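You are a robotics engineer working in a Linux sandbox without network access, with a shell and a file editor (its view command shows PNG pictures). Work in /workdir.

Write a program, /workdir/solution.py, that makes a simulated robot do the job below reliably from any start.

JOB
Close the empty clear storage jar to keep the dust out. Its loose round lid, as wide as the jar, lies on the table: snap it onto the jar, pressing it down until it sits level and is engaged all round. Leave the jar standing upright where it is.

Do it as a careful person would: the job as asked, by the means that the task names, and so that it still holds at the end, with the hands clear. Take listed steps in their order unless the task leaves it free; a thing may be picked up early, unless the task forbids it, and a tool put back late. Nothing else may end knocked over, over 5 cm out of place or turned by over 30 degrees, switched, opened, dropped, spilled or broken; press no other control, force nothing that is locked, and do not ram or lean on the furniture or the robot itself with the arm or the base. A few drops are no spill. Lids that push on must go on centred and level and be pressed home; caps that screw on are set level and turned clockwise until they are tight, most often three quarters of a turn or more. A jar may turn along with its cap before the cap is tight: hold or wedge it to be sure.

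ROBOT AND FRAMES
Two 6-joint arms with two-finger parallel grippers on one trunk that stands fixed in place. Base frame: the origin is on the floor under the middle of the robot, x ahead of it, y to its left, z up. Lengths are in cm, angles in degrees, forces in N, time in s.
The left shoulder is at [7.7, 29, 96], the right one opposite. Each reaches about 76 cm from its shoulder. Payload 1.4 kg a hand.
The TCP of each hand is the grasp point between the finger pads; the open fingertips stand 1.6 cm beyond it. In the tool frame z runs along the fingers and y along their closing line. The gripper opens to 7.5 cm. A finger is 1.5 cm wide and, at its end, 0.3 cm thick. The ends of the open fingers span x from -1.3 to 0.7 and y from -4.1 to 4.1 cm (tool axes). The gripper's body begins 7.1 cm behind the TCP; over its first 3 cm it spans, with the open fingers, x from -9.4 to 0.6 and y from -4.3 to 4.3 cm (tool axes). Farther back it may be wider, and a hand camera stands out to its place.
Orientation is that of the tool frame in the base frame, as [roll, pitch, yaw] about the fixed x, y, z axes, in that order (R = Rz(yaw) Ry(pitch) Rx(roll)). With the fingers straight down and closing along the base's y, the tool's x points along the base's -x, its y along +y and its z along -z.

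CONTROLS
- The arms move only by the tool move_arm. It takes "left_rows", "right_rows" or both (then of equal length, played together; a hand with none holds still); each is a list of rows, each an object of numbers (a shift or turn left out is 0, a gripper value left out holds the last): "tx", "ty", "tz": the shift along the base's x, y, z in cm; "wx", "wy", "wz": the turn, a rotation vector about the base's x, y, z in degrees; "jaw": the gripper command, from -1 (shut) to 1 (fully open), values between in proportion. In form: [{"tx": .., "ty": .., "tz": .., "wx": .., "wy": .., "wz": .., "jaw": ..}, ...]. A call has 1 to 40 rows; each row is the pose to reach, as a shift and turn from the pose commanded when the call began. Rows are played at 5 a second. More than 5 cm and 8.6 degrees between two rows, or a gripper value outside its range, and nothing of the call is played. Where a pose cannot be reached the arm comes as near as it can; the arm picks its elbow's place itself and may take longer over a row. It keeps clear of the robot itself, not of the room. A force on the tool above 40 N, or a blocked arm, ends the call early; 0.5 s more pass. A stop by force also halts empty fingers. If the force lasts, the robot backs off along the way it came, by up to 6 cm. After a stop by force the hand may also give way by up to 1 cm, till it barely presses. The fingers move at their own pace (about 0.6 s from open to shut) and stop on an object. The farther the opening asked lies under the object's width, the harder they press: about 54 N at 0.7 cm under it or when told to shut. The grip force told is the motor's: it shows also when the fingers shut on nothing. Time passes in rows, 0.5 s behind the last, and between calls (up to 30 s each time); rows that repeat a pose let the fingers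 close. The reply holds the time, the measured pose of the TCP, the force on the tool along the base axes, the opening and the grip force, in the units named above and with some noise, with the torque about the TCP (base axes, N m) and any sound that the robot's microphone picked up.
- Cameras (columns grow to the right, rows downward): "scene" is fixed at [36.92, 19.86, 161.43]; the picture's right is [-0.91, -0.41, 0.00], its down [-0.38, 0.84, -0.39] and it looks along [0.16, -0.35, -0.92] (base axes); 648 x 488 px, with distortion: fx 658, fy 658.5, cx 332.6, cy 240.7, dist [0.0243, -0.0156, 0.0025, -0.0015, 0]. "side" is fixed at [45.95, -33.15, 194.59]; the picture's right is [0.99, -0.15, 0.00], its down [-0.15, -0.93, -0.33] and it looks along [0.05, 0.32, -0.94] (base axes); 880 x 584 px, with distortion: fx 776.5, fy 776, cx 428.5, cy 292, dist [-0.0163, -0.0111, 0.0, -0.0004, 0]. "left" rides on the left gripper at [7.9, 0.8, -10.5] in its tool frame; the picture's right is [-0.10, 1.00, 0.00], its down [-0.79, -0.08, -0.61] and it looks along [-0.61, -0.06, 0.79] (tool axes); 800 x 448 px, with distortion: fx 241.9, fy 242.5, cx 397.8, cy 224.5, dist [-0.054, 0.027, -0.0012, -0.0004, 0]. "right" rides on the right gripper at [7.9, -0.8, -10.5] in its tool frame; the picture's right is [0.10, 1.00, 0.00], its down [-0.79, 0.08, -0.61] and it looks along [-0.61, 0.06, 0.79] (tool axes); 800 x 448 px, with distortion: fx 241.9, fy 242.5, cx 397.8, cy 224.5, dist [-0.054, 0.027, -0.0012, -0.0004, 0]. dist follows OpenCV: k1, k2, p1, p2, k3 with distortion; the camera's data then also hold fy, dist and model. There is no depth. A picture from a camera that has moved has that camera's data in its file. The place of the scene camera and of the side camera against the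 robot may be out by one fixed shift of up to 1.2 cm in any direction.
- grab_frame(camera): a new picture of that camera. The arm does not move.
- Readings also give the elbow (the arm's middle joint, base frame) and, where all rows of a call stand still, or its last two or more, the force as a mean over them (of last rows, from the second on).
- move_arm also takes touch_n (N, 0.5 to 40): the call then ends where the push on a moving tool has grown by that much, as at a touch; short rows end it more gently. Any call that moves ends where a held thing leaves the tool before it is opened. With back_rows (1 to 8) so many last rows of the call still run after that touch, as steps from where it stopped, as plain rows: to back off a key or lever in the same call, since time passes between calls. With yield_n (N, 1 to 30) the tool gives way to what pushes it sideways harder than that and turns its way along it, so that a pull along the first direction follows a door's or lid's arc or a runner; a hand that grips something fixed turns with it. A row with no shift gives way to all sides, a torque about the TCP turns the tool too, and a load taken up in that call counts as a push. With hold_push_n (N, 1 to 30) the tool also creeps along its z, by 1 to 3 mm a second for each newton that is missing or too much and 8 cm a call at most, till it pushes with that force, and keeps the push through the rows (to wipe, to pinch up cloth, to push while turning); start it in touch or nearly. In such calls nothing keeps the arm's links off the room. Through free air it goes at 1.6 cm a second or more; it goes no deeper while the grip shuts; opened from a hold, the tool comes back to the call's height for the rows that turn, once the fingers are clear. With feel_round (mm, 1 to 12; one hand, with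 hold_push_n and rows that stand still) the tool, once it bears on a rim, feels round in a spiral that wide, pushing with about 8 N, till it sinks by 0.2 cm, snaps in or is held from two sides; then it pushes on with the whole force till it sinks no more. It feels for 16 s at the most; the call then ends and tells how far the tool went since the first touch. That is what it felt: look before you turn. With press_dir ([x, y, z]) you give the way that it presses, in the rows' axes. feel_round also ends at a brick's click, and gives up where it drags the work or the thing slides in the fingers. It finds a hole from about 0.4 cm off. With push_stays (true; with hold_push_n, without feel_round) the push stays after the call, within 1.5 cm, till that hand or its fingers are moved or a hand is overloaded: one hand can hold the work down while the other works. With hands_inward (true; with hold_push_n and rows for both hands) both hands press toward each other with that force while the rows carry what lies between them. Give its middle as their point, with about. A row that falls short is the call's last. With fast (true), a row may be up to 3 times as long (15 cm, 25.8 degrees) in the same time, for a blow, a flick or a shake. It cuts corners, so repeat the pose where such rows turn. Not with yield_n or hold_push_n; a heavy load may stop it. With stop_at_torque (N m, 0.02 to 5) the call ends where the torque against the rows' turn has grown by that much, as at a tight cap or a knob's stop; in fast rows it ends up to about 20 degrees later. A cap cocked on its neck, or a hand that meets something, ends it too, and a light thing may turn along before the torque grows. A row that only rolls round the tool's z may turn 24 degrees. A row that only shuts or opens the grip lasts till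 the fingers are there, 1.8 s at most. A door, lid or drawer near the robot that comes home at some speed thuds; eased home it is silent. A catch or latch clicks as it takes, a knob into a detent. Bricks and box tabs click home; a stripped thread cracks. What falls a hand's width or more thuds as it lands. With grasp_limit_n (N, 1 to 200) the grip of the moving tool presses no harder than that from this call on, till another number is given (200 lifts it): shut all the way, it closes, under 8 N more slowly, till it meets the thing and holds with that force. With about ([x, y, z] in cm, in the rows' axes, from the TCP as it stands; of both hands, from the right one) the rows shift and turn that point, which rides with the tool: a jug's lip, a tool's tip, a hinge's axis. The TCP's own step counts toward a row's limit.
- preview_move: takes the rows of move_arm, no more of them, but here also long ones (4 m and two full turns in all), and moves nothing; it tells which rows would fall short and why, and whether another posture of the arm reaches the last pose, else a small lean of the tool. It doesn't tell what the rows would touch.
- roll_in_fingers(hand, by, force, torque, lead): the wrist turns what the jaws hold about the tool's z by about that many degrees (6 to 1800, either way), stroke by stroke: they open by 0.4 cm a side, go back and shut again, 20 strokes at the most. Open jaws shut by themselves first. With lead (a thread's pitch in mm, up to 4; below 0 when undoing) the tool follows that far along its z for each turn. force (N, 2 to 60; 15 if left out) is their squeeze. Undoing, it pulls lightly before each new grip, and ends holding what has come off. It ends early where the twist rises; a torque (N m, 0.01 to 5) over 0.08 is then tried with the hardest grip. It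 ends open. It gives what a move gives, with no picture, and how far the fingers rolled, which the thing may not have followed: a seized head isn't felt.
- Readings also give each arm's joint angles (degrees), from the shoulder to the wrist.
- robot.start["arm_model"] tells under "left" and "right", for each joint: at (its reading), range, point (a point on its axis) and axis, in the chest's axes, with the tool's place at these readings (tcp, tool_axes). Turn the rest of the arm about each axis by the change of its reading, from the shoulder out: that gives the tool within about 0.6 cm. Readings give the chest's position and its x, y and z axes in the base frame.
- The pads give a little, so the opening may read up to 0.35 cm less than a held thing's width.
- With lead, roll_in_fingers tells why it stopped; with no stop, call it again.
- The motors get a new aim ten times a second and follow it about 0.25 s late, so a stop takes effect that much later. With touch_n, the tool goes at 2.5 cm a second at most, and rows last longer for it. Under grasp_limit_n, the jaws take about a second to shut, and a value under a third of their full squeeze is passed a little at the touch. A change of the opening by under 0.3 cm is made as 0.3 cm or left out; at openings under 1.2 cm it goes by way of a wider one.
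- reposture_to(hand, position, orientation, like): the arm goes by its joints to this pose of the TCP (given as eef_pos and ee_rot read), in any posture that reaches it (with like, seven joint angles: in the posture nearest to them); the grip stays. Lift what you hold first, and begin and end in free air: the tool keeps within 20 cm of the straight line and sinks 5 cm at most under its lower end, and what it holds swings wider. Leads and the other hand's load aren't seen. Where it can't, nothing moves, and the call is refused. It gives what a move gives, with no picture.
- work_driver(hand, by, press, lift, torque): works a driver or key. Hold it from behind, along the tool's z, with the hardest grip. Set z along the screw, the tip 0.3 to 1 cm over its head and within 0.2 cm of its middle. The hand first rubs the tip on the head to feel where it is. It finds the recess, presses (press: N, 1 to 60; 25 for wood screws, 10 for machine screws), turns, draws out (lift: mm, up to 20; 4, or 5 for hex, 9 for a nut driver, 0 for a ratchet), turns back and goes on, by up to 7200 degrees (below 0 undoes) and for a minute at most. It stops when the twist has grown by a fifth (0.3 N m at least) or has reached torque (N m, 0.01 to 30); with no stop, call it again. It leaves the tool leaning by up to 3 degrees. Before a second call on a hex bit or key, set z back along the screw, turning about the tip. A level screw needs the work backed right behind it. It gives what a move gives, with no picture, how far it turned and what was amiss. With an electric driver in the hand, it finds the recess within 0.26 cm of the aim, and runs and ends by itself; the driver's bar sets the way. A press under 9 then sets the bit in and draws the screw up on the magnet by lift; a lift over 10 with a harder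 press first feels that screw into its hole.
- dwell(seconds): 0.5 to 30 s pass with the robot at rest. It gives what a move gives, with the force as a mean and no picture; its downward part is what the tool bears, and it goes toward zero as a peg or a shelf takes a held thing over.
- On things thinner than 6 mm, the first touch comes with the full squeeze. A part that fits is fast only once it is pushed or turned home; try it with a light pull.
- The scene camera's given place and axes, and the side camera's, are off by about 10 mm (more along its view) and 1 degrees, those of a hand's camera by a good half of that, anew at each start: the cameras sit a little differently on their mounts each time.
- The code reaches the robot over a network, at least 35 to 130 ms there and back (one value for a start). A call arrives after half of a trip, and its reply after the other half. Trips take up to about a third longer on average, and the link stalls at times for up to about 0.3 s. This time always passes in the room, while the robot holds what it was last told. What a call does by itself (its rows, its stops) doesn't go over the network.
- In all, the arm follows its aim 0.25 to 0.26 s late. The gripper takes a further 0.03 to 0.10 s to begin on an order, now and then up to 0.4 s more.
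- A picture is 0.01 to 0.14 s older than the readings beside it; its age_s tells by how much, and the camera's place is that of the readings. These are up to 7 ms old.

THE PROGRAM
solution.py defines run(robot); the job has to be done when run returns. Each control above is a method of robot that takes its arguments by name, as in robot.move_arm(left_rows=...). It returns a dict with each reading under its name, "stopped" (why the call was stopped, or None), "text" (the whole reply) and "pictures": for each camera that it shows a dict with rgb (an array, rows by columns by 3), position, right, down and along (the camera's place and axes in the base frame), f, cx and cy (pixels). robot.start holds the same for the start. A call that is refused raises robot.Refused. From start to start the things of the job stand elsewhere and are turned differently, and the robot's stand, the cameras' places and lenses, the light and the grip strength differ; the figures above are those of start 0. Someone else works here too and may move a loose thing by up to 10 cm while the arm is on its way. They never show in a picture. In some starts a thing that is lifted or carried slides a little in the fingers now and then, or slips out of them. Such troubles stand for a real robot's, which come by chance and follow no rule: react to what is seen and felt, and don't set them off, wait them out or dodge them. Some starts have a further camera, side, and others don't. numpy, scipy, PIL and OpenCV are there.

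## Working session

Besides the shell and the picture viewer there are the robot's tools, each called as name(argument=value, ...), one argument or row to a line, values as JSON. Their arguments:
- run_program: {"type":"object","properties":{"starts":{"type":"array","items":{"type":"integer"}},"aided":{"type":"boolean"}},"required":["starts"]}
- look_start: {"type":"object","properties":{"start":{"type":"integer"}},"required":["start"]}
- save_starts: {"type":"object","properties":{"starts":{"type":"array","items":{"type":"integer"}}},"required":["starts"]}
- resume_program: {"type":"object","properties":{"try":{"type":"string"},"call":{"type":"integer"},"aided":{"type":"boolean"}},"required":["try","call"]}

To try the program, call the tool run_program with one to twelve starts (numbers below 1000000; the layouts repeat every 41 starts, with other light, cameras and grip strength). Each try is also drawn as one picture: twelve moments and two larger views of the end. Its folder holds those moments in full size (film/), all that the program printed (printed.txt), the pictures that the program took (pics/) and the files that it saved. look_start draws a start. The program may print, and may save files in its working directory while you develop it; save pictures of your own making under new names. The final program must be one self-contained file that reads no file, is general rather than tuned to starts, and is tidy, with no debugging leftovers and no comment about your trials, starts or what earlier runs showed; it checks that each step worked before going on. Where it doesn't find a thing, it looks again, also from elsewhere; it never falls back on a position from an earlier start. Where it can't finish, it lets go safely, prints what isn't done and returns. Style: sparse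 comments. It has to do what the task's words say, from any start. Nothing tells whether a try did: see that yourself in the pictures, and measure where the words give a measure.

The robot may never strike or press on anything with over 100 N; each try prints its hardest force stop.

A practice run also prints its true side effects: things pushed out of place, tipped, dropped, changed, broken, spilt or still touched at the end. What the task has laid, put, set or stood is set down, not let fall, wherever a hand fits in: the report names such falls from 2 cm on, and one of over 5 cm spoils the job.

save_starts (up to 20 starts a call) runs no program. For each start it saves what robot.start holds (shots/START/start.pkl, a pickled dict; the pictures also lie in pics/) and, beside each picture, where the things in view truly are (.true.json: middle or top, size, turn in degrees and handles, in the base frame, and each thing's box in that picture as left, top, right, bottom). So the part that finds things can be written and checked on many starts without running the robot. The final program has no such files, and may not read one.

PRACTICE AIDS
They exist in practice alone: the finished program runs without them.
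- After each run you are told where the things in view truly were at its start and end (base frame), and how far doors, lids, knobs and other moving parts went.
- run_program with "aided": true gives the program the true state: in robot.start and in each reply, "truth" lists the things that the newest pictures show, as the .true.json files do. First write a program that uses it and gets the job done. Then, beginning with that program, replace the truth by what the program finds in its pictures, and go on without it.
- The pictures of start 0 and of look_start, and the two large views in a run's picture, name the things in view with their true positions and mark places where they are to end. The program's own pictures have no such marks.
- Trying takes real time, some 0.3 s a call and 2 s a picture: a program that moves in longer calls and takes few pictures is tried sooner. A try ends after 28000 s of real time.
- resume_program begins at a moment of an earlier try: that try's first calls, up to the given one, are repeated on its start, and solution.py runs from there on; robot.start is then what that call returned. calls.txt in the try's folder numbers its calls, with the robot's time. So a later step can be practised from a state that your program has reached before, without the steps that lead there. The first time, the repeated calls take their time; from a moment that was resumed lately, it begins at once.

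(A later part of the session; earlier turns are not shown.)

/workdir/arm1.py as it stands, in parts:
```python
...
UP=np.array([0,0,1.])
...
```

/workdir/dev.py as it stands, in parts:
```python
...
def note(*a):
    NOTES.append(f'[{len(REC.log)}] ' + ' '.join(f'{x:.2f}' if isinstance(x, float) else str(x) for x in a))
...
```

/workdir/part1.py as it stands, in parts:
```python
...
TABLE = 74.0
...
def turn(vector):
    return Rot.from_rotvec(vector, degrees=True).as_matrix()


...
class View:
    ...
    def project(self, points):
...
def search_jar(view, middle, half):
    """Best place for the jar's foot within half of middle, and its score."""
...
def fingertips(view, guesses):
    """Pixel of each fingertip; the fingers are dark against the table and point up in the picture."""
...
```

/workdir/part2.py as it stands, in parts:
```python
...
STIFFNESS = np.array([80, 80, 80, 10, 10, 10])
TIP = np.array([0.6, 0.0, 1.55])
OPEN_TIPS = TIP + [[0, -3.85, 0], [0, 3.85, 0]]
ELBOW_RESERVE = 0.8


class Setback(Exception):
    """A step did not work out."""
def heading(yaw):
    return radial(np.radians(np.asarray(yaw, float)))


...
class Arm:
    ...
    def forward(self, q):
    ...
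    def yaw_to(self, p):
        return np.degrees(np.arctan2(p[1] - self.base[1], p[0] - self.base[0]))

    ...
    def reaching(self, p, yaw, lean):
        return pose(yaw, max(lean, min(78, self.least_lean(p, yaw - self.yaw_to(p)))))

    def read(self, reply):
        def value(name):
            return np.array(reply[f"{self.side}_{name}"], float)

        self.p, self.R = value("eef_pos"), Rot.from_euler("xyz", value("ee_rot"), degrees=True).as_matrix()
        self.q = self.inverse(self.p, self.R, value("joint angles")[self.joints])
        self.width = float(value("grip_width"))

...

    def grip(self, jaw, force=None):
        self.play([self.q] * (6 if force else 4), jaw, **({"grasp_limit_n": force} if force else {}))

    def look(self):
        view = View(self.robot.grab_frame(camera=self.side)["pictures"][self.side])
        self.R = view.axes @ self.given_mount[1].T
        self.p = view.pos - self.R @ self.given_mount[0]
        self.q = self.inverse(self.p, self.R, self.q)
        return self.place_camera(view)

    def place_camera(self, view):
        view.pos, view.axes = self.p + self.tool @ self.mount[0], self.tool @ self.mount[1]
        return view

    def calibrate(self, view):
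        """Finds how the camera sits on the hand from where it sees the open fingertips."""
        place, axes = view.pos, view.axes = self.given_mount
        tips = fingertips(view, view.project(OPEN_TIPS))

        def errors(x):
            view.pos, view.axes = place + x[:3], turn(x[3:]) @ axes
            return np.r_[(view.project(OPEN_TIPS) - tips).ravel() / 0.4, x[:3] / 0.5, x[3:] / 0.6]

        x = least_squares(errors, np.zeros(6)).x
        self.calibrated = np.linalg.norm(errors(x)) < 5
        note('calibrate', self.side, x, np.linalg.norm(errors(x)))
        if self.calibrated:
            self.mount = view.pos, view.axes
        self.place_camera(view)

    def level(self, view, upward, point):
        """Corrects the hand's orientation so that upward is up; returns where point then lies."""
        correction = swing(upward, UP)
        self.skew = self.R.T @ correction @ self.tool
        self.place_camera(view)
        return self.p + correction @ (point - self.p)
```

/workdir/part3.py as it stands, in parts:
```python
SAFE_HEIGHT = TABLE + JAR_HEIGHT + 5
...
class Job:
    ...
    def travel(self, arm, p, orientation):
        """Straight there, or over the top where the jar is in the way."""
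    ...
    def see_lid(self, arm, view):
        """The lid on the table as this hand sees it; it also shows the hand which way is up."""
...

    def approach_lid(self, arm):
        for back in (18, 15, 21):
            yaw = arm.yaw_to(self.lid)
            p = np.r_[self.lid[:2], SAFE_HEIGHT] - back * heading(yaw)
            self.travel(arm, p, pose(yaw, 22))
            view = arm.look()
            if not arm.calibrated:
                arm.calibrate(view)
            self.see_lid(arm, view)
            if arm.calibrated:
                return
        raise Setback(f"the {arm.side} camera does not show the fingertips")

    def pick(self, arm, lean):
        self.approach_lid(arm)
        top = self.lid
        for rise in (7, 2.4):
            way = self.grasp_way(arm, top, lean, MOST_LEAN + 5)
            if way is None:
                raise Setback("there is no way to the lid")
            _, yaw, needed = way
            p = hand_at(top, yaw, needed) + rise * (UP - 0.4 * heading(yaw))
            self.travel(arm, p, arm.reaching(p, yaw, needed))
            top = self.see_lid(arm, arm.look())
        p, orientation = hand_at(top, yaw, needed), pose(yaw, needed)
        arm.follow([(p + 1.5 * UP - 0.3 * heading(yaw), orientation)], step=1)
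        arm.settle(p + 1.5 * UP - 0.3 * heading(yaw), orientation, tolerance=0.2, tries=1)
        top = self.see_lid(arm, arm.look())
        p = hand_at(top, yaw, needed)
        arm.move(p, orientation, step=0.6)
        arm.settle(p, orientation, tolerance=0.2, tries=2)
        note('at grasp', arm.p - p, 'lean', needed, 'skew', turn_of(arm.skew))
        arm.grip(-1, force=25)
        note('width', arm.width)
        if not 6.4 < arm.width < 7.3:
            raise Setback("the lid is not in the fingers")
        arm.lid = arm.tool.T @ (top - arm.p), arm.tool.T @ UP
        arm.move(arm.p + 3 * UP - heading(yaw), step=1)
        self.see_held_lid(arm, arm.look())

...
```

```bash
cd /workdir && cat dev.py exp.py build.sh replay.py lay.py; ls; ls runs
```

```text
import pickle, traceback
np.set_printoptions(precision=2, suppress=True, linewidth=200)
NOTES = []
def note(*a):
    NOTES.append(f'[{len(REC.log)}] ' + ' '.join(f'{x:.2f}' if isinstance(x, float) else str(x) for x in a))
class Rec:
    """Records calls; replays the first `upto` of an earlier try."""
    def __init__(s, robot, old=None, upto=0):
        s.robot, s.log, s.old, s.upto, s.truth = robot, [], None, upto, {}
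        s.Refused = getattr(robot, 'Refused', Exception)
        if old: s.start, s.old = pickle.load(open(f'/workdir/runs/{old}/log.pkl', 'rb'))
        else: s.start = robot.start
    def __getattr__(s, name):
        def call(**kw):
            if len(s.log) < s.upto:
                e = s.old[len(s.log)]; assert e[0] == name, (len(s.log), e[0], name); r = e[2]
            else: r = getattr(s.robot, name)(**kw)
            s.log.append((name, kw, r))
            if r.get('heard'): note('HEARD', r['heard'])
            if r.get('stopped'): note('STOPPED', r['stopped'])
            if name == 'grab_frame':
                s.truth = {{'glass storage jar': 'jar'}.get(t['name'], t['name']): t for t in r.get('truth', [])}
            return r
        return call
    def finish(s):
        pickle.dump((s.start, s.log), open('log.pkl', 'wb'))
        open('notes.txt', 'w').write('\n'.join(NOTES) + '\n')
def check(job, arm, rim):
    t = REC.truth
    if 'jar' in t and 'lid' in t and arm.lid:
        mine = arm.p + arm.tool @ (arm.lid[0] - 0.89 * arm.lid[1]) - rim
        true = np.array(t['lid']['centre']) - t['jar']['centre'] - 5.75 * UP
        note('   check err(along,side,up)', turn([0, 0, -arm.yaw_to(rim)]) @ (mine - true), 'tilt', angle(arm.tool @ arm.lid[1], UP), t['lid']['tilt'], 'lean', yaw_and_lean(arm.tool)[1])
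def state(arm, tag):
    arm.look(); t = REC.truth
    if 'jar' in t and 'lid' in t:
        d = np.array(t['lid']['centre']) - t['jar']['centre'] - 5.75 * UP
        note('  ', tag, 'lid-rim', turn([0, 0, -arm.yaw_to(t['jar']['centre'])]) @ d, 'lid tilt', t['lid']['tilt'], 'jar', t['jar']['centre'], t['jar']['tilt'], 'w', arm.width)
    else: note('  ', tag, 'no truth', list(t)[:3])
def run(robot):
    global REC
    REC = Rec(robot, *RESUME)
    try: main(REC)
    except Exception: note(traceback.format_exc()[-700:])
    finally: REC.finish()
    print(NOTES[-1][-300:])
def true_rim(J, arm):
    v = arm.look(); J.see_held_lid(arm, v); t = REC.truth
    return arm.p + arm.tool @ (arm.lid[0] - 0.89 * arm.lid[1]) - (np.array(t['lid']['centre']) - t['jar']['centre'] - 5.75 * UP)
RESUME = ()
def brief(arm):
    arm.look(); t = REC.truth
    d = turn([0, 0, -arm.yaw_to(t['jar']['centre'])]) @ (np.array(t['lid']['centre']) - t['jar']['centre'] - 5.75 * UP)
    return f"{d} t{t['lid']['tilt']} j{t['jar']['tilt']}"
def trial(J, arm, rim, tilt, strokes, side=0.):
    y = arm.yaw_to(rim); off = side * heading(y + 90)
    for k in range(2):
        p, R, t = J.tilted(arm, rim + off, tilt, strokes[0][0], -0.6)
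        if k == 0: arm.move(p, R, step=1)
        arm.settle(p, R); rim = true_rim(J, arm)
    way = [J.tilted(arm, rim + off, tilt, ahead, dip)[:2] for ahead, dip in strokes]
    arm.follow(way, step=0.3); a = brief(arm)
    arm.grip(1); b = brief(arm)
    note('T', t, 'side', side, strokes, '| held', a, '| open', b, REC.truth['jar']['centre'][:2])
    return rim
def regrasp(J, arm, rim, lean):
    y = arm.yaw_to(rim)
    p = hand_at(rim + 1.2 * UP, y, lean, below=0.75) + 2.2 * UP
    arm.move(arm.p + 1.5 * UP - 0.6 * heading(y), step=1); arm.move(p, pose(y, lean), step=1)
    top, n, sh = fit_lid(arm.look(), rim + 1.2 * UP, UP, widths=(12, 8, 5, 3, 2.5, 2))
    p = hand_at(top, y, lean, below=0.75)
    arm.move(p, pose(y, lean), step=.6); arm.settle(p, pose(y, lean), .15, 2)
    arm.grip(-1, 25); arm.lid = arm.tool.T @ (top - arm.p), arm.tool.T @ n
    arm.move(arm.p + 2.5 * UP - .5 * heading(y), step=.6)
    return true_rim(J, arm)
def main(robot):
    J = Job(robot); J.survey(robot.start['pictures'])
    arm = J.fetch()
    J.travel(arm, *J.tilted(arm, J.jar + (11.5 + arm.height_error) * UP, 16, 0, -4)[:2]); NOTES.clear()
    rim = true_rim(J, arm)
    try:
      for tilt, strokes, side in [(18, [(0.2, 1.0)], 0), (18, [(0.5, 1.0)], 0), (18, [(0.8, 1.0)], 0), (18, [(0.2, 1.0)], 0.3), (18, [(0.2, 1.0)], -0.45), (18, [(0.0, 1.0)], 0),
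            (18, [(0.8, 1.0), (0, 1.0)], 0), (10, [(0.3, 1.0)], 0.25), (10, [(0.5, 1.0)], 0), (0, [(0.3, 0.6)], 0), (0, [(0., 0.6)], 0.3)]:
        rim = trial(J, arm, rim, tilt, strokes, side)
        rim = regrasp(J, arm, rim, 45)
        if REC.truth['jar']['centre'][2] > 80: note('T lifted'); break
    finally: print('\n'.join(n for n in NOTES if '] T' in n or 'HEARD' in n))
cat part1.py part2.py part3.py dev.py exp.py > solution.py
# replay.py run [upto]: runs solution.py on the logged replies and prints its notes
import sys,pickle,types
import solution as S
run=sys.argv[1];st,log=pickle.load(open(f'runs/{run}/log.pkl','rb'))
S.REC=S.Rec(types.SimpleNamespace(),run,int(sys.argv[2]) if len(sys.argv)>2 else len(log))
try: S.main(S.REC)
except Exception as e: S.note('END',repr(e))
print('\n'.join(n[:190] for n in S.NOTES))
import json,glob,pickle,numpy as np
def layout(s):
    T={}
    for f in glob.glob(f'/workdir/shots/{s}/pics/*.true.json'):
        d=json.load(open(f)); d=d if isinstance(d,list) else d.get('things',d)
        for t in d:
            if t['name'] in('lid','glass storage jar'): T[t['name'][:3]]=np.array(t['centre'])
    return T.get('lid'),T.get('gla')
if __name__=='__main__':
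  for s in range(40):
    l,j=layout(s);d=lambda p,y:np.hypot(p[0]-6,p[1]-y)
    print(s,l if l is None else l[:2],j[:2],'jarR %.0f jarL %.0f'%(d(j,-30),d(j,30)),'' if l is None else 'lidR %.0f lidL %.0f sep %.1f'%(d(l,-30),d(l,30),np.hypot(*(l-j)[:2])))
arm1.py
build.sh
crop.py
dev.py
exp.py
geo.py
kin.py
lay.py
lib0.py
m.png
mont.py
part1.py
part2.py
part3.py
pics
replay.py
runs
shots
solution.py
start0
t1.py
t10.py
t11.py
t12.py
t13.py
t14.py
t15.py
t2.py
t3.py
t4.py
t5.py
t6.py
t7.py
t8.py
t9.py
vis0.py
003_start1
004_start2
005_start22
006_start22
007_start22
008_start22
009_start22
010_start22
011_start22
012_start22
013_start22
014_start22
015_start22
016_start10
016_start21
016_start6
017_start1
017_start22
017_start3
017_start33
018_start1
019_start1
020_start10
020_start8
```

```bash
cd /workdir && python lay.py && cat runs/020_start8/notes.txt | cut -c1-200 | tail -20; ls runs/020_start8/pics runs/017_start33/pics; cat mont.py crop.py; nproc
```

```text
0 None [61.3 12.6] jarR 70 jarL 58 
1 [ 64. -10.] [67.9 15.3] jarR 77 jarL 64 lidR 61 lidL 70 sep 25.6
2 [64. -5.] [58.4 13.3] jarR 68 jarL 55 lidR 63 lidL 68 sep 19.1
3 [64. -5.] [58.  17.5] jarR 70 jarL 53 lidR 63 lidL 68 sep 23.3
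4 [ 59. -15.] [60.8  8.8] jarR 67 jarL 59 lidR 55 lidL 70 sep 23.9
5 [59. -5.] [64.6 13.2] jarR 73 jarL 61 lidR 59 lidL 64 sep 19.0
6 [ 64. -15.] [58.7 16.2] jarR 70 jarL 54 lidR 60 lidL 73 sep 31.6
7 [ 64. -10.] [57.5 11.2] jarR 66 jarL 55 lidR 61 lidL 70 sep 22.2
8 [ 64. -10.] [62.3 13.2] jarR 71 jarL 59 lidR 61 lidL 70 sep 23.3
9 [ 64. -15.] [69.3 13.7] jarR 77 jarL 65 lidR 60 lidL 73 sep 29.2
10 [ 59. -10.] [52.9 19.6] jarR 68 jarL 48 lidR 57 lidL 66 sep 30.2
11 [ 64. -10.] [75.6 17.6] jarR 84 jarL 71 lidR 61 lidL 70 sep 29.9
12 None [73.8 20.4] jarR 84 jarL 68 
13 [ 69. -10.] [69.  19.5] jarR 80 jarL 64 lidR 66 lidL 75 sep 29.5
14 [ 64. -10.] [71.3 21.2] jarR 83 jarL 66 lidR 61 lidL 70 sep 32.0
15 [ 69. -15.] [66.6 -5. ] jarR 66 jarL 70 lidR 65 lidL 77 sep 10.3
16 [59. -5.] [72. 10.] jarR 77 jarL 69 lidR 59 lidL 64 sep 19.8
17 [ 69. -15.] [69.1 -5.3] jarR 68 jarL 72 lidR 65 lidL 77 sep 9.7
18 [64. -5.] [64.3 28.9] jarR 83 jarL 58 lidR 63 lidL 68 sep 33.9
19 [64. -5.] [68.3 15.5] jarR 77 jarL 64 lidR 63 lidL 68 sep 20.9
20 [ 69. -10.] [66.8 10.9] jarR 73 jarL 64 lidR 66 lidL 75 sep 21.0
21 [ 59. -15.] [60.6 15.8] jarR 71 jarL 56 lidR 55 lidL 70 sep 30.8
22 [ 64. -10.] [60.1 -0.3] jarR 62 jarL 62 lidR 61 lidL 70 sep 10.5
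23 [ 64. -15.] [73.1  3.9] jarR 75 jarL 72 lidR 60 lidL 73 sep 21.0
24 [ 59. -15.] [66.  -5.3] jarR 65 jarL 70 lidR 55 lidL 70 sep 12.0
25 None [73.1 20.4] jarR 84 jarL 68 
26 None [68.6  7.6] jarR 73 jarL 66 
27 [ 69. -10.] [69.1 16. ] jarR 78 jarL 65 lidR 66 lidL 75 sep 26.0
28 None [69.3 24.6] jarR 84 jarL 64 
29 [ 64. -10.] [60.4 16. ] jarR 71 jarL 56 lidR 61 lidL 70 sep 26.2
30 [59. -5.] [53.9 13.5] jarR 65 jarL 51 lidR 59 lidL 64 sep 19.2
31 None [73.1 -3.5] jarR 72 jarL 75 
32 [59. -5.] [67.8 24.6] jarR 82 jarL 62 lidR 59 lidL 64 sep 30.9
33 [ 64. -10.] [75.1  6.1] jarR 78 jarL 73 lidR 61 lidL 70 sep 19.6
34 [ 64. -10.] [62.3 24.1] jarR 78 jarL 57 lidR 61 lidL 70 sep 34.1
35 None [59.7 18.9] jarR 73 jarL 55 
36 [64. -5.] [73.  22.1] jarR 85 jarL 67 lidR 63 lidL 68 sep 28.6
37 None [59.8 18.9] jarR 73 jarL 55 
38 None [76.6 12.4] jarR 82 jarL 73 
39 [ 64. -10.] [68.6  3.6] jarR 71 jarL 68 lidR 61 lidL 70 sep 14.4
[24] calibrate left [-0.82 -0.05  2.4  -0.12  0.19  0.03] 5.10
[24] see_lid left [58.52 -6.34 77.14] [ 0.   -0.01  1.  ] 0.91
[26] calibrate left [-2.04  0.21  3.24  5.37 -0.02 -9.51] 20.47
[26] see_lid left [58.9  -6.13 77.17] [-0.  0.  1.] 0.82
[26] Traceback (most recent call last):
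  File "solution.py", line 827, in run
    try: main(REC)
         ~~~~^^^^^
  File "solution.py", line 862, in main
    arm = J.fetch()
  File "solution.py", line 767, in fetch
    self.pick(arm, self.carry_lean(arm))
    ~~~~~~~~~^^^^^^^^^^^^^^^^^^^^^^^^^^^
  File "solution.py", line 667, in pick
    self.approach_lid(arm)
    ~~~~~~~~~~~~~~~~~^^^^^
  File "solution.py", line 664, in approach_lid
    raise Setback(f"the {arm.side} camera does not show the fingertips")
<run_path>.Setback: the left camera does not show the fingertips

runs/017_start33/pics:
000_left.json
000_left.png
000_right.json
000_right.png
000_scene.json
000_scene.png
000_side.json
000_side.png
004_right.json
004_right.png
006_right.json
006_right.png
008_right.json
008_right.png
011_right.json
011_right.png
016_right.json
016_right.png
022_right.json
022_right.png
026_left.json
026_left.png
029_left.json
029_left.png
031_left.json
031_left.png
033_left.json
033_left.png
039_left.json
039_left.png
042_left.json
042_left.png
045_left.json
045_left.png

runs/020_start8/pics:
000_left.json
000_left.png
000_right.json
000_right.png
000_scene.json
000_scene.png
000_side.json
000_side.png
004_right.json
004_right.png
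006_right.json
006_right.png
008_right.json
008_right.png
012_right.json
012_right.png
017_right.json
017_right.png
023_right.json
023_right.png
027_left.json
027_left.png
029_left.json
029_left.png
031_left.json
031_left.png
import sys,cv2,numpy as np,glob
# usage: mont.py out cols scale files...   (hand pictures are turned upright)
out,cols,sc=sys.argv[1],int(sys.argv[2]),float(sys.argv[3])
ims=[]
for f in sys.argv[4:]:
    im=cv2.imread(f)
    if 'left' in f or 'right' in f: im=im[::-1,::-1].copy()
    im=cv2.resize(im,(int(800*sc),int(448*sc)),interpolation=cv2.INTER_AREA if sc<1 else cv2.INTER_CUBIC)
    cv2.putText(im,f.split('/')[-1][:-4],(5,18),0,0.6,(0,255,255),2);ims.append(im)
while len(ims)%cols: ims.append(np.zeros_like(ims[0]))
cv2.imwrite(out,np.vstack([np.hstack(ims[i:i+cols]) for i in range(0,len(ims),cols)]))
import sys,cv2,numpy as np
# crop.py out cols scale  file:x:y:w:h ...  (coordinates in the upright picture)
out,cols,S=sys.argv[1],int(sys.argv[2]),float(sys.argv[3]);ims=[]
for a in sys.argv[4:]:
    f,x,y,w,h=a.split(':');x,y,w,h=map(int,(x,y,w,h));im=cv2.imread(f)
    if 'left' in f or 'right' in f: im=im[::-1,::-1].copy()
    im=cv2.resize(cv2.getRectSubPix(im,(w,h),(x,y)),None,fx=S,fy=S,interpolation=cv2.INTER_CUBIC)
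    cv2.putText(im,f.split('/')[-1][:-4],(5,18),0,0.6,(0,255,255),2);ims.append(im)
while len(ims)%cols: ims.append(np.zeros_like(ims[0]))
cv2.imwrite(out,np.vstack([np.hstack(ims[i:i+cols]) for i in range(0,len(ims),cols)]))
2
```

```bash
cd /workdir && python mont.py m.png 3 0.8 runs/017_start33/pics/0{26,29,33,39,42,45}_left.png runs/017_start1/pics/0*_left.png 2>&1 | tail -1; ls runs/017_start1/pics/*left.png | wc -l; cat runs/017_start33/notes.txt | cut -c1-170 | tail -22
```

```text
9
[25] see_lid left [60.36 -9.64 77.28] [-0.01  0.    1.  ] 0.82
[27] see_lid left [60.38 -9.65 77.31] [-0.  0.  1.] 0.79
[29] at grasp [-0.04 -0.02  0.03] lean 47.00 skew [-1.29  4.83  0.76]
[30] width 6.86
[32] held [ 0.09 -0.03  0.42] [-0.72  0.01 -0.69] 0.67
[34] held [ 0.1  -0.07  0.39] [-0.72  0.   -0.69] 0.68
[34] see_jar [76.15  5.65 75.52] 0.49 [76.59  5.3  87.17] [ 3.33 -1.43] 6.67
[34]    check err(along,side,up) [-1.8  -0.16 -1.01] tilt 3.81 0 lean 50.24
[36] held [ 0.09 -0.05  0.34] [-0.74  0.   -0.68] 0.62
[36] see_jar [77.25  5.02 76.39] 0.00 [78.2   4.59 88.02] [-1.68  1.41] 1.84
[36] Traceback (most recent call last):
  File "solution.py", line 819, in run
    try: main(REC)
         ~~~~^^^^^
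  File "solution.py", line 827, in main
    rim = J.hover(arm, 16)
  File "solution.py", line 745, in hover
    rim = self.see_jar(arm, view, reach, spread)
  File "solution.py", line 718, in see_jar
    raise Setback("the jar is not in sight")
<run_path>.Setback: the jar is not in sight
```

View /workdir/m.png

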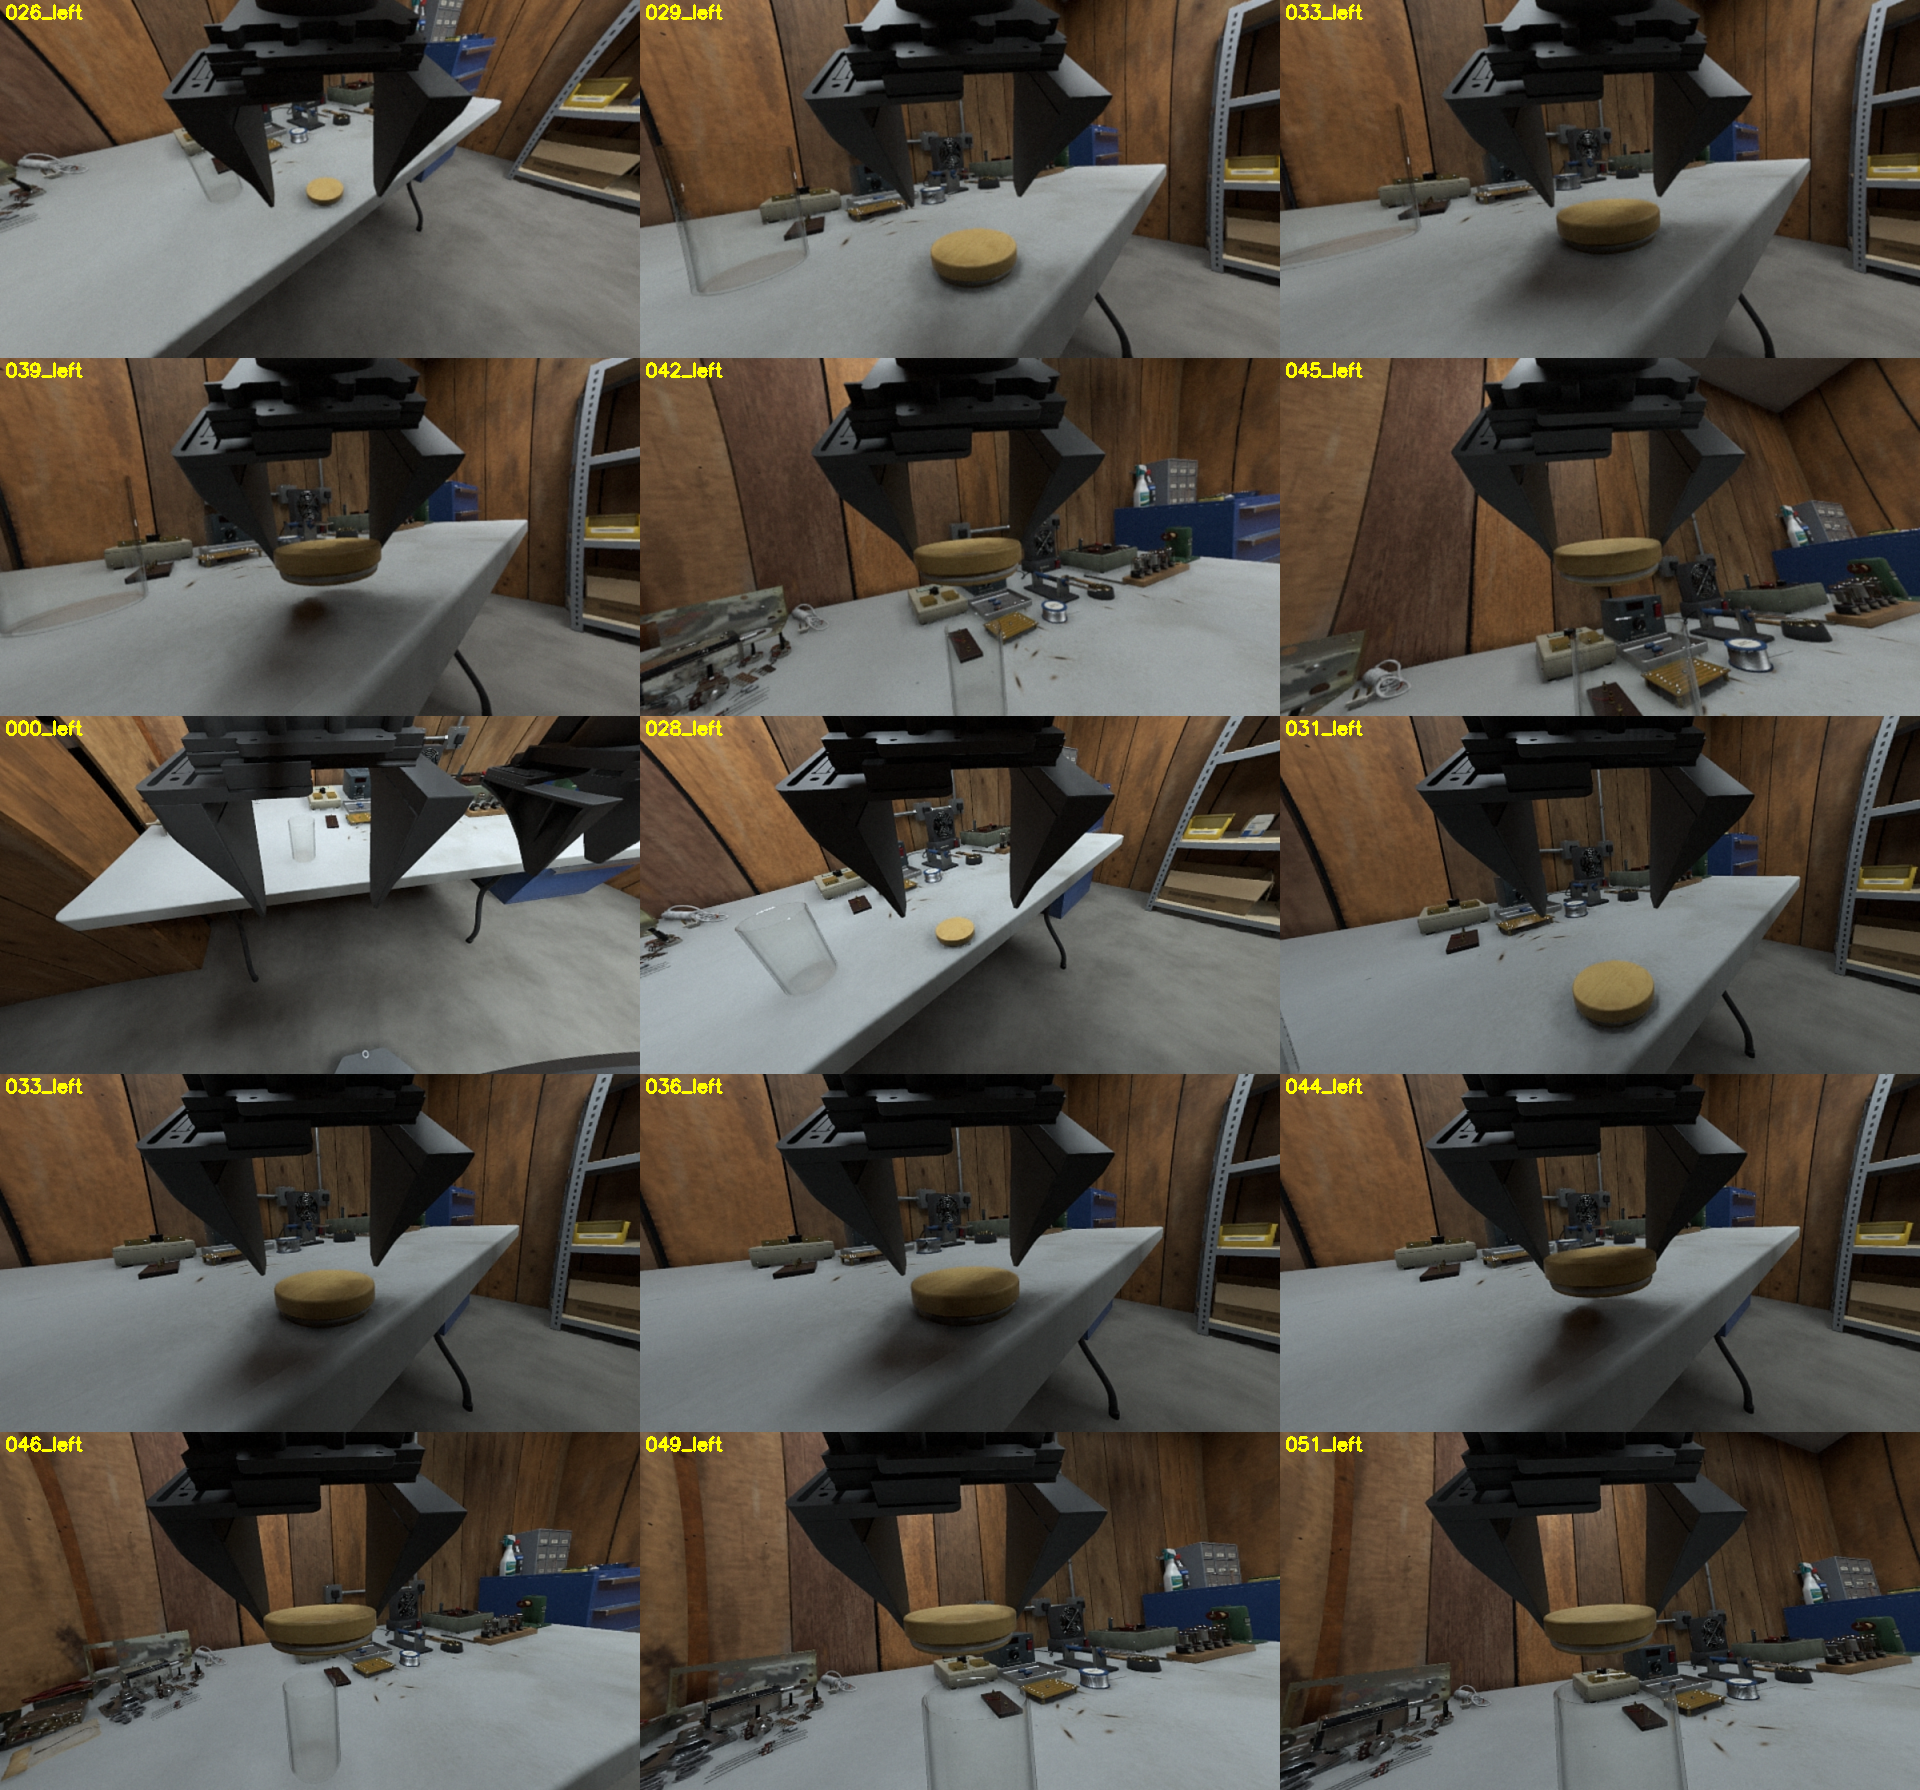

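```bash
cd /workdir && python crop.py m.png 2 4 runs/017_start33/pics/045_left.png:440:368:220:160 runs/017_start1/pics/051_left.png:420:368:220:160 runs/017_start33/pics/042_left.png:420:368:220:160 runs/017_start1/pics/049_left.png:420:368:220:160
```

```text
(no output)
```

View /workdir/m.png

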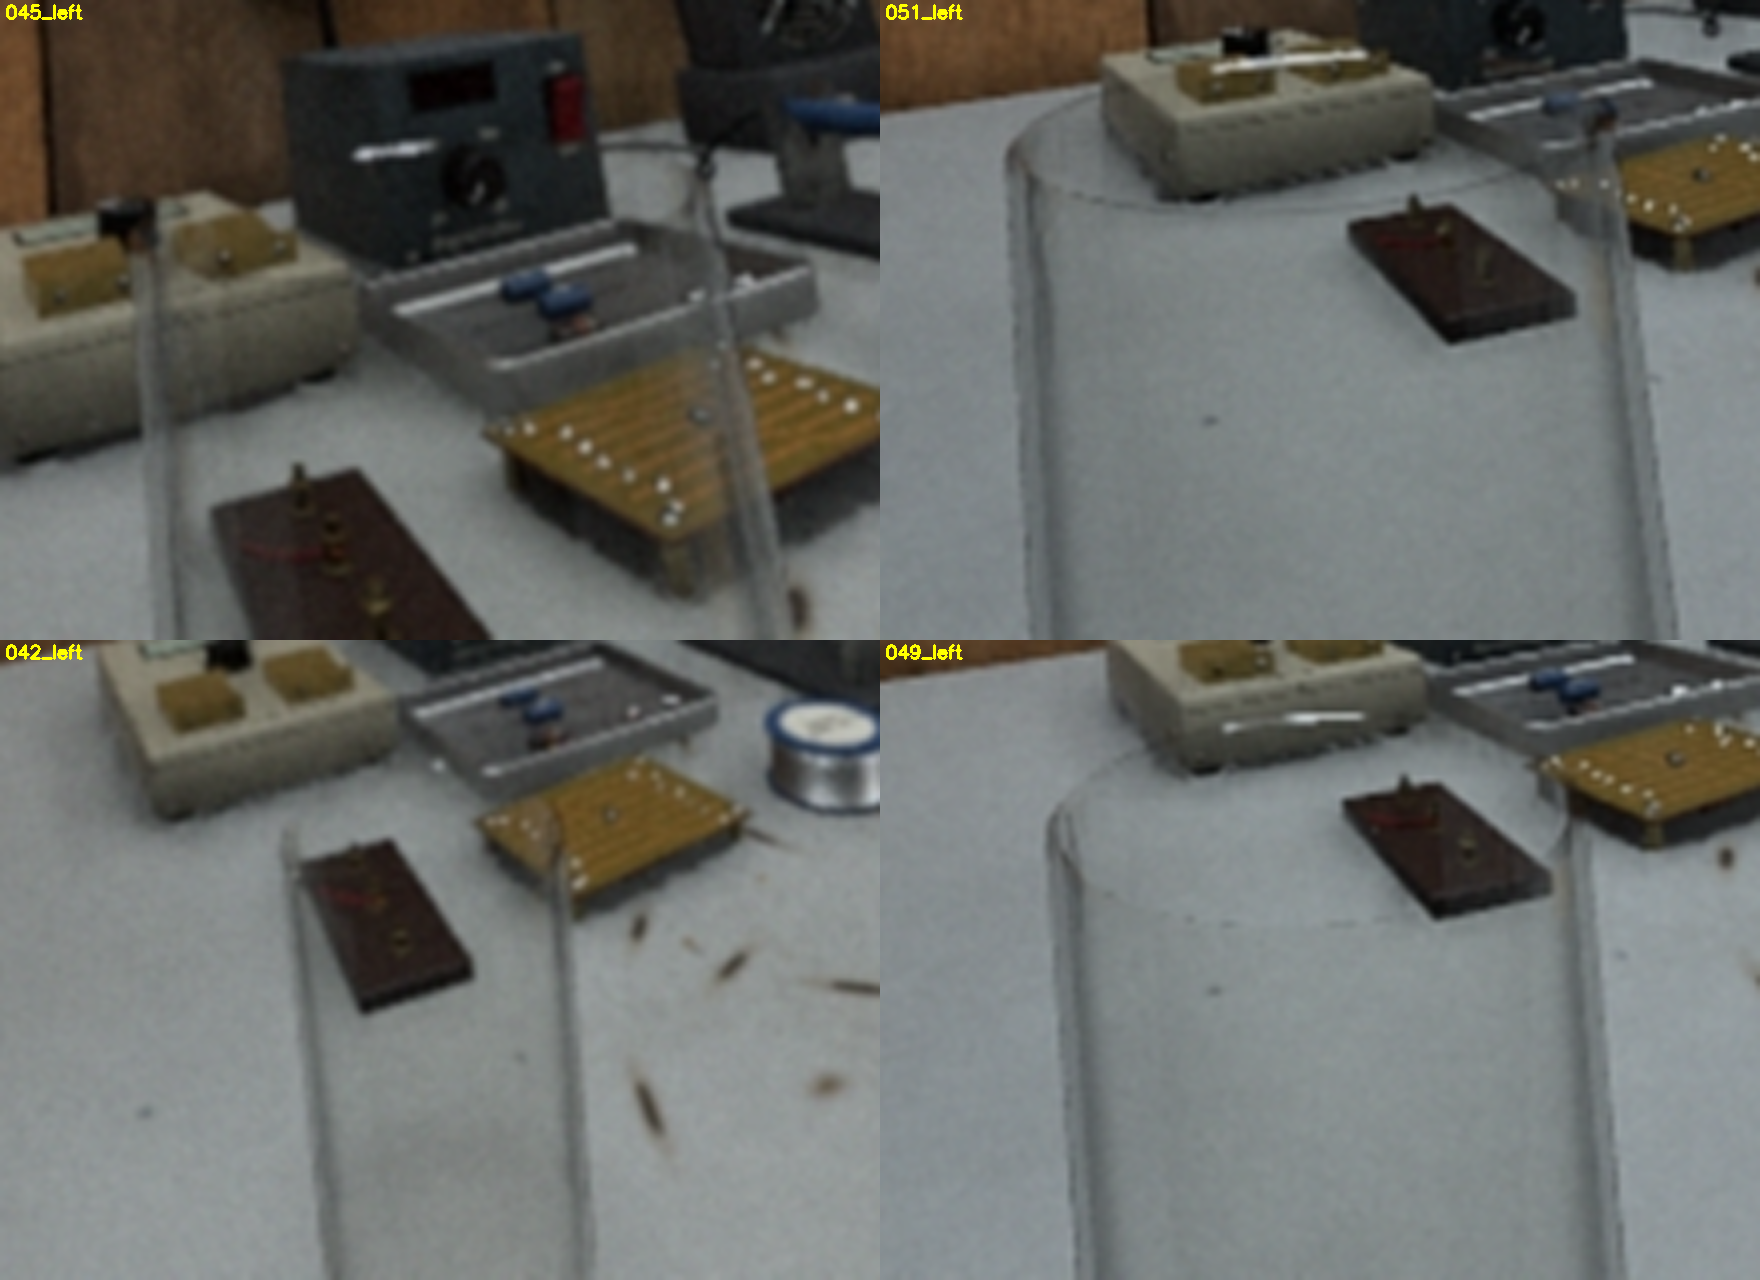

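```bash
cd /workdir && python - <<'EOF'
import re
p=open('part2.py').read()
old=p[p.index("    def calibrate(self, view):"):p.index("    def level(self")]
new='''    def calibrate(self, view):
        """Finds how the camera sits on the hand from where it sees the open fingertips."""
        place, axes = view.pos, view.axes = self.given_mount
        tips = fingertips(view, view.project(OPEN_TIPS))

        def errors(x):
            view.pos, view.axes = place + axes @ (x[:3] * MOUNT_SPREAD), turn(0.6 * x[3:]) @ axes
            return np.r_[(view.project(OPEN_TIPS) - tips).ravel() / 0.4, x]

        self.calibrated = np.linalg.norm(errors(least_squares(errors, np.zeros(6)).x)) < 4.5
        note('calibrate', self.side, (view.pos - place) @ axes, np.linalg.norm(errors(least_squares(errors, np.zeros(6)).x)))
        if self.calibrated:
            self.mount = view.pos, view.axes
        self.place_camera(view)

'''
p=p.replace(old,new).replace("ELBOW_RESERVE = 0.8\n","ELBOW_RESERVE = 0.8\nMOUNT_SPREAD = np.array([0.5, 0.5, 1.2])\n")
p=p.replace('''    def grip(self, jaw, force=None):''','''    def bearing(self, force):
        """The joint offsets that make the shut fingertips push straight down with this force."""
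        J = self.forward(self.q)[2]
        lever = np.degrees(J[:3]) + np.cross(J[3:].T, self.tool @ TIP).T
        return np.degrees(-force * lever[2] / 100 / STIFFNESS)

    def grip(self, jaw, force=None):''')
open('part2.py','w').write(p)
p=open('part3.py').read()
old=p[p.index("    def approach_lid(self, arm):"):p.index("    def pick(self")]
new='''    def approach_lid(self, arm):
        for back in (14, 11, 17):
            yaw = np.clip(arm.yaw_to(self.lid), -20, 20)
            p = np.r_[self.lid[:2], SAFE_HEIGHT] - back * heading(yaw)
            self.travel(arm, p, arm.reaching(p, yaw, 22))
            view = arm.look()
            if not arm.calibrated:
                arm.calibrate(view)
            self.see_lid(arm, view)
            foot, score = search_jar(view, self.jar + arm.height_error * UP, 4)
            note('jar from lid', foot, score, self.jar)
            if score > 0.45:
                self.jar = np.r_[foot[:2], TABLE]
            if arm.calibrated:
                return
        raise Setback(f"the {arm.side} camera does not show the fingertips")

'''
p=p.replace(old,new)
open('part3.py','w').write(p)
EOF
grep -n "press\|STIFF" t*.py arm1.py lib0.py | head -20; ls runs/015_start22; cat runs/015_start22/printed.txt | cut -c1-220 | tail -30
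```

```text
t10.py:3:np.set_printoptions(precision=2,suppress=True,linewidth=200)
t12.py:3:np.set_printoptions(precision=1,suppress=True,linewidth=200)
t13.py:3:np.set_printoptions(precision=2,suppress=True,linewidth=200)
t3.py:3:np.set_printoptions(precision=3,suppress=True)
t5.py:3:np.set_printoptions(precision=2,suppress=True)
t6.py:2:np.set_printoptions(precision=2,suppress=True,linewidth=200)
arm1.py:2:np.set_printoptions(precision=2,suppress=True,linewidth=200)
lib0.py:4:np.set_printoptions(precision=2,suppress=True,linewidth=160)
calls.txt
film
film.png
log.pkl
pics
printed.txt
solution.py
(0.5, 0) [0.36 0.03 6.8 ] [ 0.45 -0.02  6.6 ] 0 1 [0.41 0.12 6.6 ] 0 1 [60.2, -0.3, 79.8]
(-0.5, 0) [-0.67  0.03  6.7 ] [-0.53  0.07  6.7 ] 0 0 [-0.53  0.07  6.7 ] 0 0 [60.1, -0.3, 79.7]
(0, 0.5) [0.02 0.45 6.7 ] [0.1 0.4 6.7] 0 0 [0.15 0.49 6.7 ] 0 0 [60.2, -0.2, 79.7]
(0.35, 0) [0.05 0.09 6.2 ] [0.14 0.04 6.2 ] 1 1 [60.3, -0.2, 79.8]
(-0.35, 0) [-0.4  0.1  6.8] [-0.53  0.07  6.7 ] 1 0 [-0.53  0.07  6.6 ] 1 0 [59.5, -0.7, 79.7]
(0, -0.35) [ 0.03 -0.36  6.6 ] [ 0.08 -0.27  6.6 ] 1 1 [ 0.08 -0.27  6.6 ] 1 1 [59.6, -0.7, 79.8]
(0.22, 0) [0.1  0.18 6.7 ] [0.05 0.09 6.6 ] 1 0 [0.05 0.09 6.6 ] 1 0 [59.5, -0.7, 79.7]
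(-0.22, 0) [-0.4  0.1  6.7] [-0.21  0.23  6.7 ] 1 0 [-0.13  0.18  6.7 ] 1 0 [59.5, -0.7, 79.7]
(0, 0.22) [-0.21  0.23  6.7 ] [-0.13  0.18  6.6 ] 1 0 [-0.04  0.14  6.7 ] 1 0 [59.5, -0.7, 79.7]
```

```bash
cd /workdir && for r in 011 012 013 014; do echo == $r; grep -c . runs/${r}_start22/printed.txt; grep -n "K *=\|STIFF\|80" runs/${r}_start22/solution.py | head -3; done; sed -n '/def press/,/^def [a-z_]*(/p' runs/013_start22/solution.py | head -60; cut -c1-200 runs/013_start22/printed.txt | tail -20
```

```text
== 011
33
10:        s.K=np.array([[c['f'],0,c['cx']],[0,c.get('fy',c['f']),c['cy']],[0,0,1.]])
104:SLACK=np.array([0.22,0.95,0.25,0.25,0.3,0.22])
209:KJ=np.array([80,80,80,10,10,10.])
== 012
18
10:        s.K=np.array([[c['f'],0,c['cx']],[0,c.get('fy',c['f']),c['cy']],[0,0,1.]])
104:SLACK=np.array([0.22,0.95,0.25,0.25,0.3,0.22])
209:KJ=np.array([80,80,80,10,10,10.])
== 013
17
10:        s.K=np.array([[c['f'],0,c['cx']],[0,c.get('fy',c['f']),c['cy']],[0,0,1.]])
104:SLACK=np.array([0.22,0.95,0.25,0.25,0.3,0.22])
209:KJ=np.array([80,80,80,10,10,10.])
== 014
10
10:        s.K=np.array([[c['f'],0,c['cx']],[0,c.get('fy',c['f']),c['cy']],[0,0,1.]])
104:SLACK=np.array([0.22,0.95,0.25,0.25,0.3,0.22])
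209:KJ=np.array([80,80,80,10,10,10.])
loose lid [61.102, 0.04, 86.762, 0.377, 2.951] [60.7, 0.0, 85.8] [60.8, 0.1, 79.7]
near [-0.   -0.04  0.24] 46.6
HEARD snap 49.7
touch [-0.14 -0.14  0.2 ] 49.7
after 1 lid [61.032, 0.101, 86.752, 0.329, 2.734] [60.7, 0.1, 85.8] [60.8, 0.1, 79.7]
near [-0.07 -0.03  0.33] 62.6
touch [-0.18 -0.05  0.18] 65.7
after 3 lid [61.061, 0.056, 86.707, 0.431, 2.757] [60.7, 0.1, 85.8] [60.8, 0.1, 79.7]
near [-0.   -0.04  0.22] 78.6
touch [ 0.07 -0.1   0.14] 81.7
after 6 lid [61.054, 0.048, 86.664, 0.583, 2.846] [60.8, 0.1, 85.8] [60.8, 0.1, 79.7]
near [-0.08 -0.03  0.23] 94.5
touch [-0.07 -0.04  0.16] 97.6
after 10 lid [61.011, 0.089, 86.636, 0.525, 2.594] [60.7, 0.1, 85.8] [60.8, 0.1, 79.7]
near [-0.12 -0.11  0.27] 111.1
touch [-0.3  -0.12  0.2 ] 114.1
after 16 lid [61.035, 0.049, 86.595, 0.498, 2.631] [60.8, 0.1, 85.8] [60.8, 0.1, 79.7]
```

```bash
cd /workdir && sed -n '205,260p' runs/013_start22/solution.py | cut -c1-220; cut -c1-200 runs/014_start22/printed.txt;  cut -c1-200 runs/012_start22/printed.txt
```

```text
    return A['right'],A['left']
def state(A,tag):
    A.look();t=A.truth;f=lambda k:(t[k]['centre'],t[k]['tilt']) if k in t else None
    print(tag,'p',A.p,'F',A.F,'lid',f('lid'),'jar',f('gla'),A.r.get('heard'))
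KJ=np.array([80,80,80,10,10,10.])
def seat(L,tag):
    out=[]
    for i in range(2):
        v=L.look();c,n=seat.c,seat.n
        r=fit_lid(v,c,n,widths=(4,3,2,2),disc=1.03,rnd=.06);seat.c,seat.n=r[:2];out.append(np.r_[r[0],np.degrees(r[1][:2])])
    print(tag,'lid',np.round(np.mean(out,0),3).tolist(),L.truth['lid']['centre'],L.truth['gla']['centre'])
def run(robot):
  try:
    R,L=restore(robot,'006_start22',22,41)
    top=np.array([60.8,0.1,86.7]);y=R.yaw_to(top);O=ori(y,42)
    p=top-O@np.array([.6,0,1.55])
    v=L.look();seat.c,seat.n=find_lid(v,top)[:2];seat(L,'loose')
    for F in (1,3,6,10,16):
        R.go(p+[0,0,1],O);R.fine(p+[0,0,.5],O,tries=2);R.go(p+[0,0,.3],O,step=.1);print('near',R.p-p,R.r['clock'])
        q0=R.q.copy();J=R.fk(q0,True)[2];Jt=np.degrees(J[:3]+np.cross(np.radians(J[3:].T),O@np.array([.6,0,1.55])).T)/100
        d=np.degrees(Jt.T@[0,0,-1]/KJ)
        R.play([q0+d*f for f in np.linspace(0,1,12)]);print('touch',R.p-p,R.r['clock'])
        R.play([q0+d*f for f in [*np.linspace(1,F,12),F,F,F,F,F,F,*np.linspace(F,0,8)]])
        R.go(p+[0,0,5],O);seat(L,f'after {F}')
  finally: dump()
HEARD snap 45.9
press2 p [60.51 -0.14 88.41] F [5.5 2.4 3.6] lid ([60.8, 0.1, 85.8], 0) jar ([60.8, 0.1, 79.7], 0) None
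press4 p [60.44 -0.13 88.29] F [2.6 0.8 3.9] lid ([60.8, 0.1, 85.8], 0) jar ([60.8, 0.1, 79.7], 0) None
press6 p [60.37 -0.21 88.24] F [-4.  -2.4  3.9] lid ([60.8, 0.1, 85.8], 0) jar ([60.7, 0.1, 79.8], 0) None
press8 p [60.38 -0.17 88.14] F [-1.3 -2.2  6.7] lid ([60.8, 0.1, 85.8], 0) jar ([60.8, 0.1, 79.7], 0) None
press10 p [60.31 -0.12 88.03] F [4.7 2.4 9.4] lid ([60.8, 0.1, 85.8], 0) jar ([60.8, 0.1, 79.7], 0) None
STOP stopped in row 5 (right hand): the arm was blocked (hand on something outside); the commanded pose is now the measured one
press12 p [60.78  0.06 88.6 ] F [-0.3 -0.2  0.1] lid ([60.8, 0.1, 85.8], 0) jar ([60.8, 0.1, 79.7], 0) None
end p [59.43 -0.69 89.05] F [-1.4 -0.6 -0.2] lid ([60.8, 0.1, 85.8], 0) jar ([60.8, 0.1, 79.7], 0) None
['stopped', 'text', 'clock', 'left_eef_pos', 'left_ee_rot', 'left_ft_force', 'left_mean force', 'left_torque', 'left_grip_width', 'left_finger_force', 'left_joint angles', 'left_elbow', 'right_eef_pos
loose lid [61.086, 0.051, 86.765] [0.39 2.96] 0.99 [60.7, 0.0, 85.8] [60.8, 0.1, 79.7]
loose lid [61.104, 0.043, 86.762] [0.33 2.9 ] 0.98 [60.7, 0.0, 85.8] [60.8, 0.1, 79.7]
near lid [61.129, -0.019, 86.729] [0.19 2.77] 0.97 [60.7, 0.0, 85.8] [60.8, 0.1, 79.7]
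[-0.08 -0.12  0.29]
HEARD snap 47.8
1.0 [0.98, 0.65, 0.75] 88.44 lid [61.035, 0.079, 86.744] [0.23 2.62] 0.97 [60.7, 0.0, 85.8] [60.8, 0.1, 79.7]
2.0 [1.52, 0.79, 2.42] 88.4 lid [61.086, 0.028, 86.725] [0.21 2.79] 0.97 [60.7, 0.0, 85.8] [60.8, 0.1, 79.7]
3.0 [4.84, 2.96, 4.4] 88.35 lid [61.082, 0.045, 86.72] [0.2  2.66] 0.96 [60.7, 0.1, 85.8] [60.8, 0.1, 79.7]
4.0 [-3.09, -2.01, 3.1] 88.3 lid [61.05, 0.061, 86.724] [0.11 2.62] 0.97 [60.7, 0.0, 85.8] [60.8, 0.1, 79.7]
5.0 [-1.61, -0.94, 4.63] 88.27 lid [61.093, 0.023, 86.705] [0.18 2.7 ] 0.96 [60.7, 0.0, 85.8] [60.8, 0.1, 79.7]
6.0 [-5.04, -2.67, 4.27] 88.23 lid [61.054, 0.036, 86.709] [0.05 2.67] 0.97 [60.7, 0.0, 85.8] [60.8, 0.1, 79.7]
7.0 [4.38, 2.36, 7.52] 88.19 lid [61.165, -0.045, 86.668] [0.22 2.73] 0.96 [60.7, 0.1, 85.8] [60.8, 0.1, 79.7]
8.0 [0.9, 0.44, 7.28] 88.14 lid [61.115, -0.037, 86.681] [0.25 2.69] 0.96 [60.7, 0.0, 85.8] [60.8, 0.1, 79.7]
9.0 [4.04, 2.09, 9.46] 88.1 lid [61.136, -0.044, 86.656] [0.27 2.78] 0.97 [60.7, 0.0, 85.8] [60.8, 0.1, 79.7]
10.0 [3.67, 2.17, 9.99] 88.06 lid [61.052, 0.045, 86.669] [0.17 2.65] 0.97 [60.7, 0.0, 85.8] [60.8, 0.1, 79.7]
11.0 [1.92, 1.02, 10.4] 88.0 lid [61.072, 0.001, 86.652] [0.23 2.63] 0.97 [60.7, 0.0, 85.8] [60.8, 0.1, 79.7]
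off lid [61.108, -0.042, 86.655] [0.21 2.78] 0.97 [60.7, 0.0, 85.8] [60.8, 0.1, 79.7]
off18 lid [61.06, 0.008, 86.655] [0.38 2.66] 1.0 [60.7, 0.0, 85.8] [60.8, 0.1, 79.7]
```

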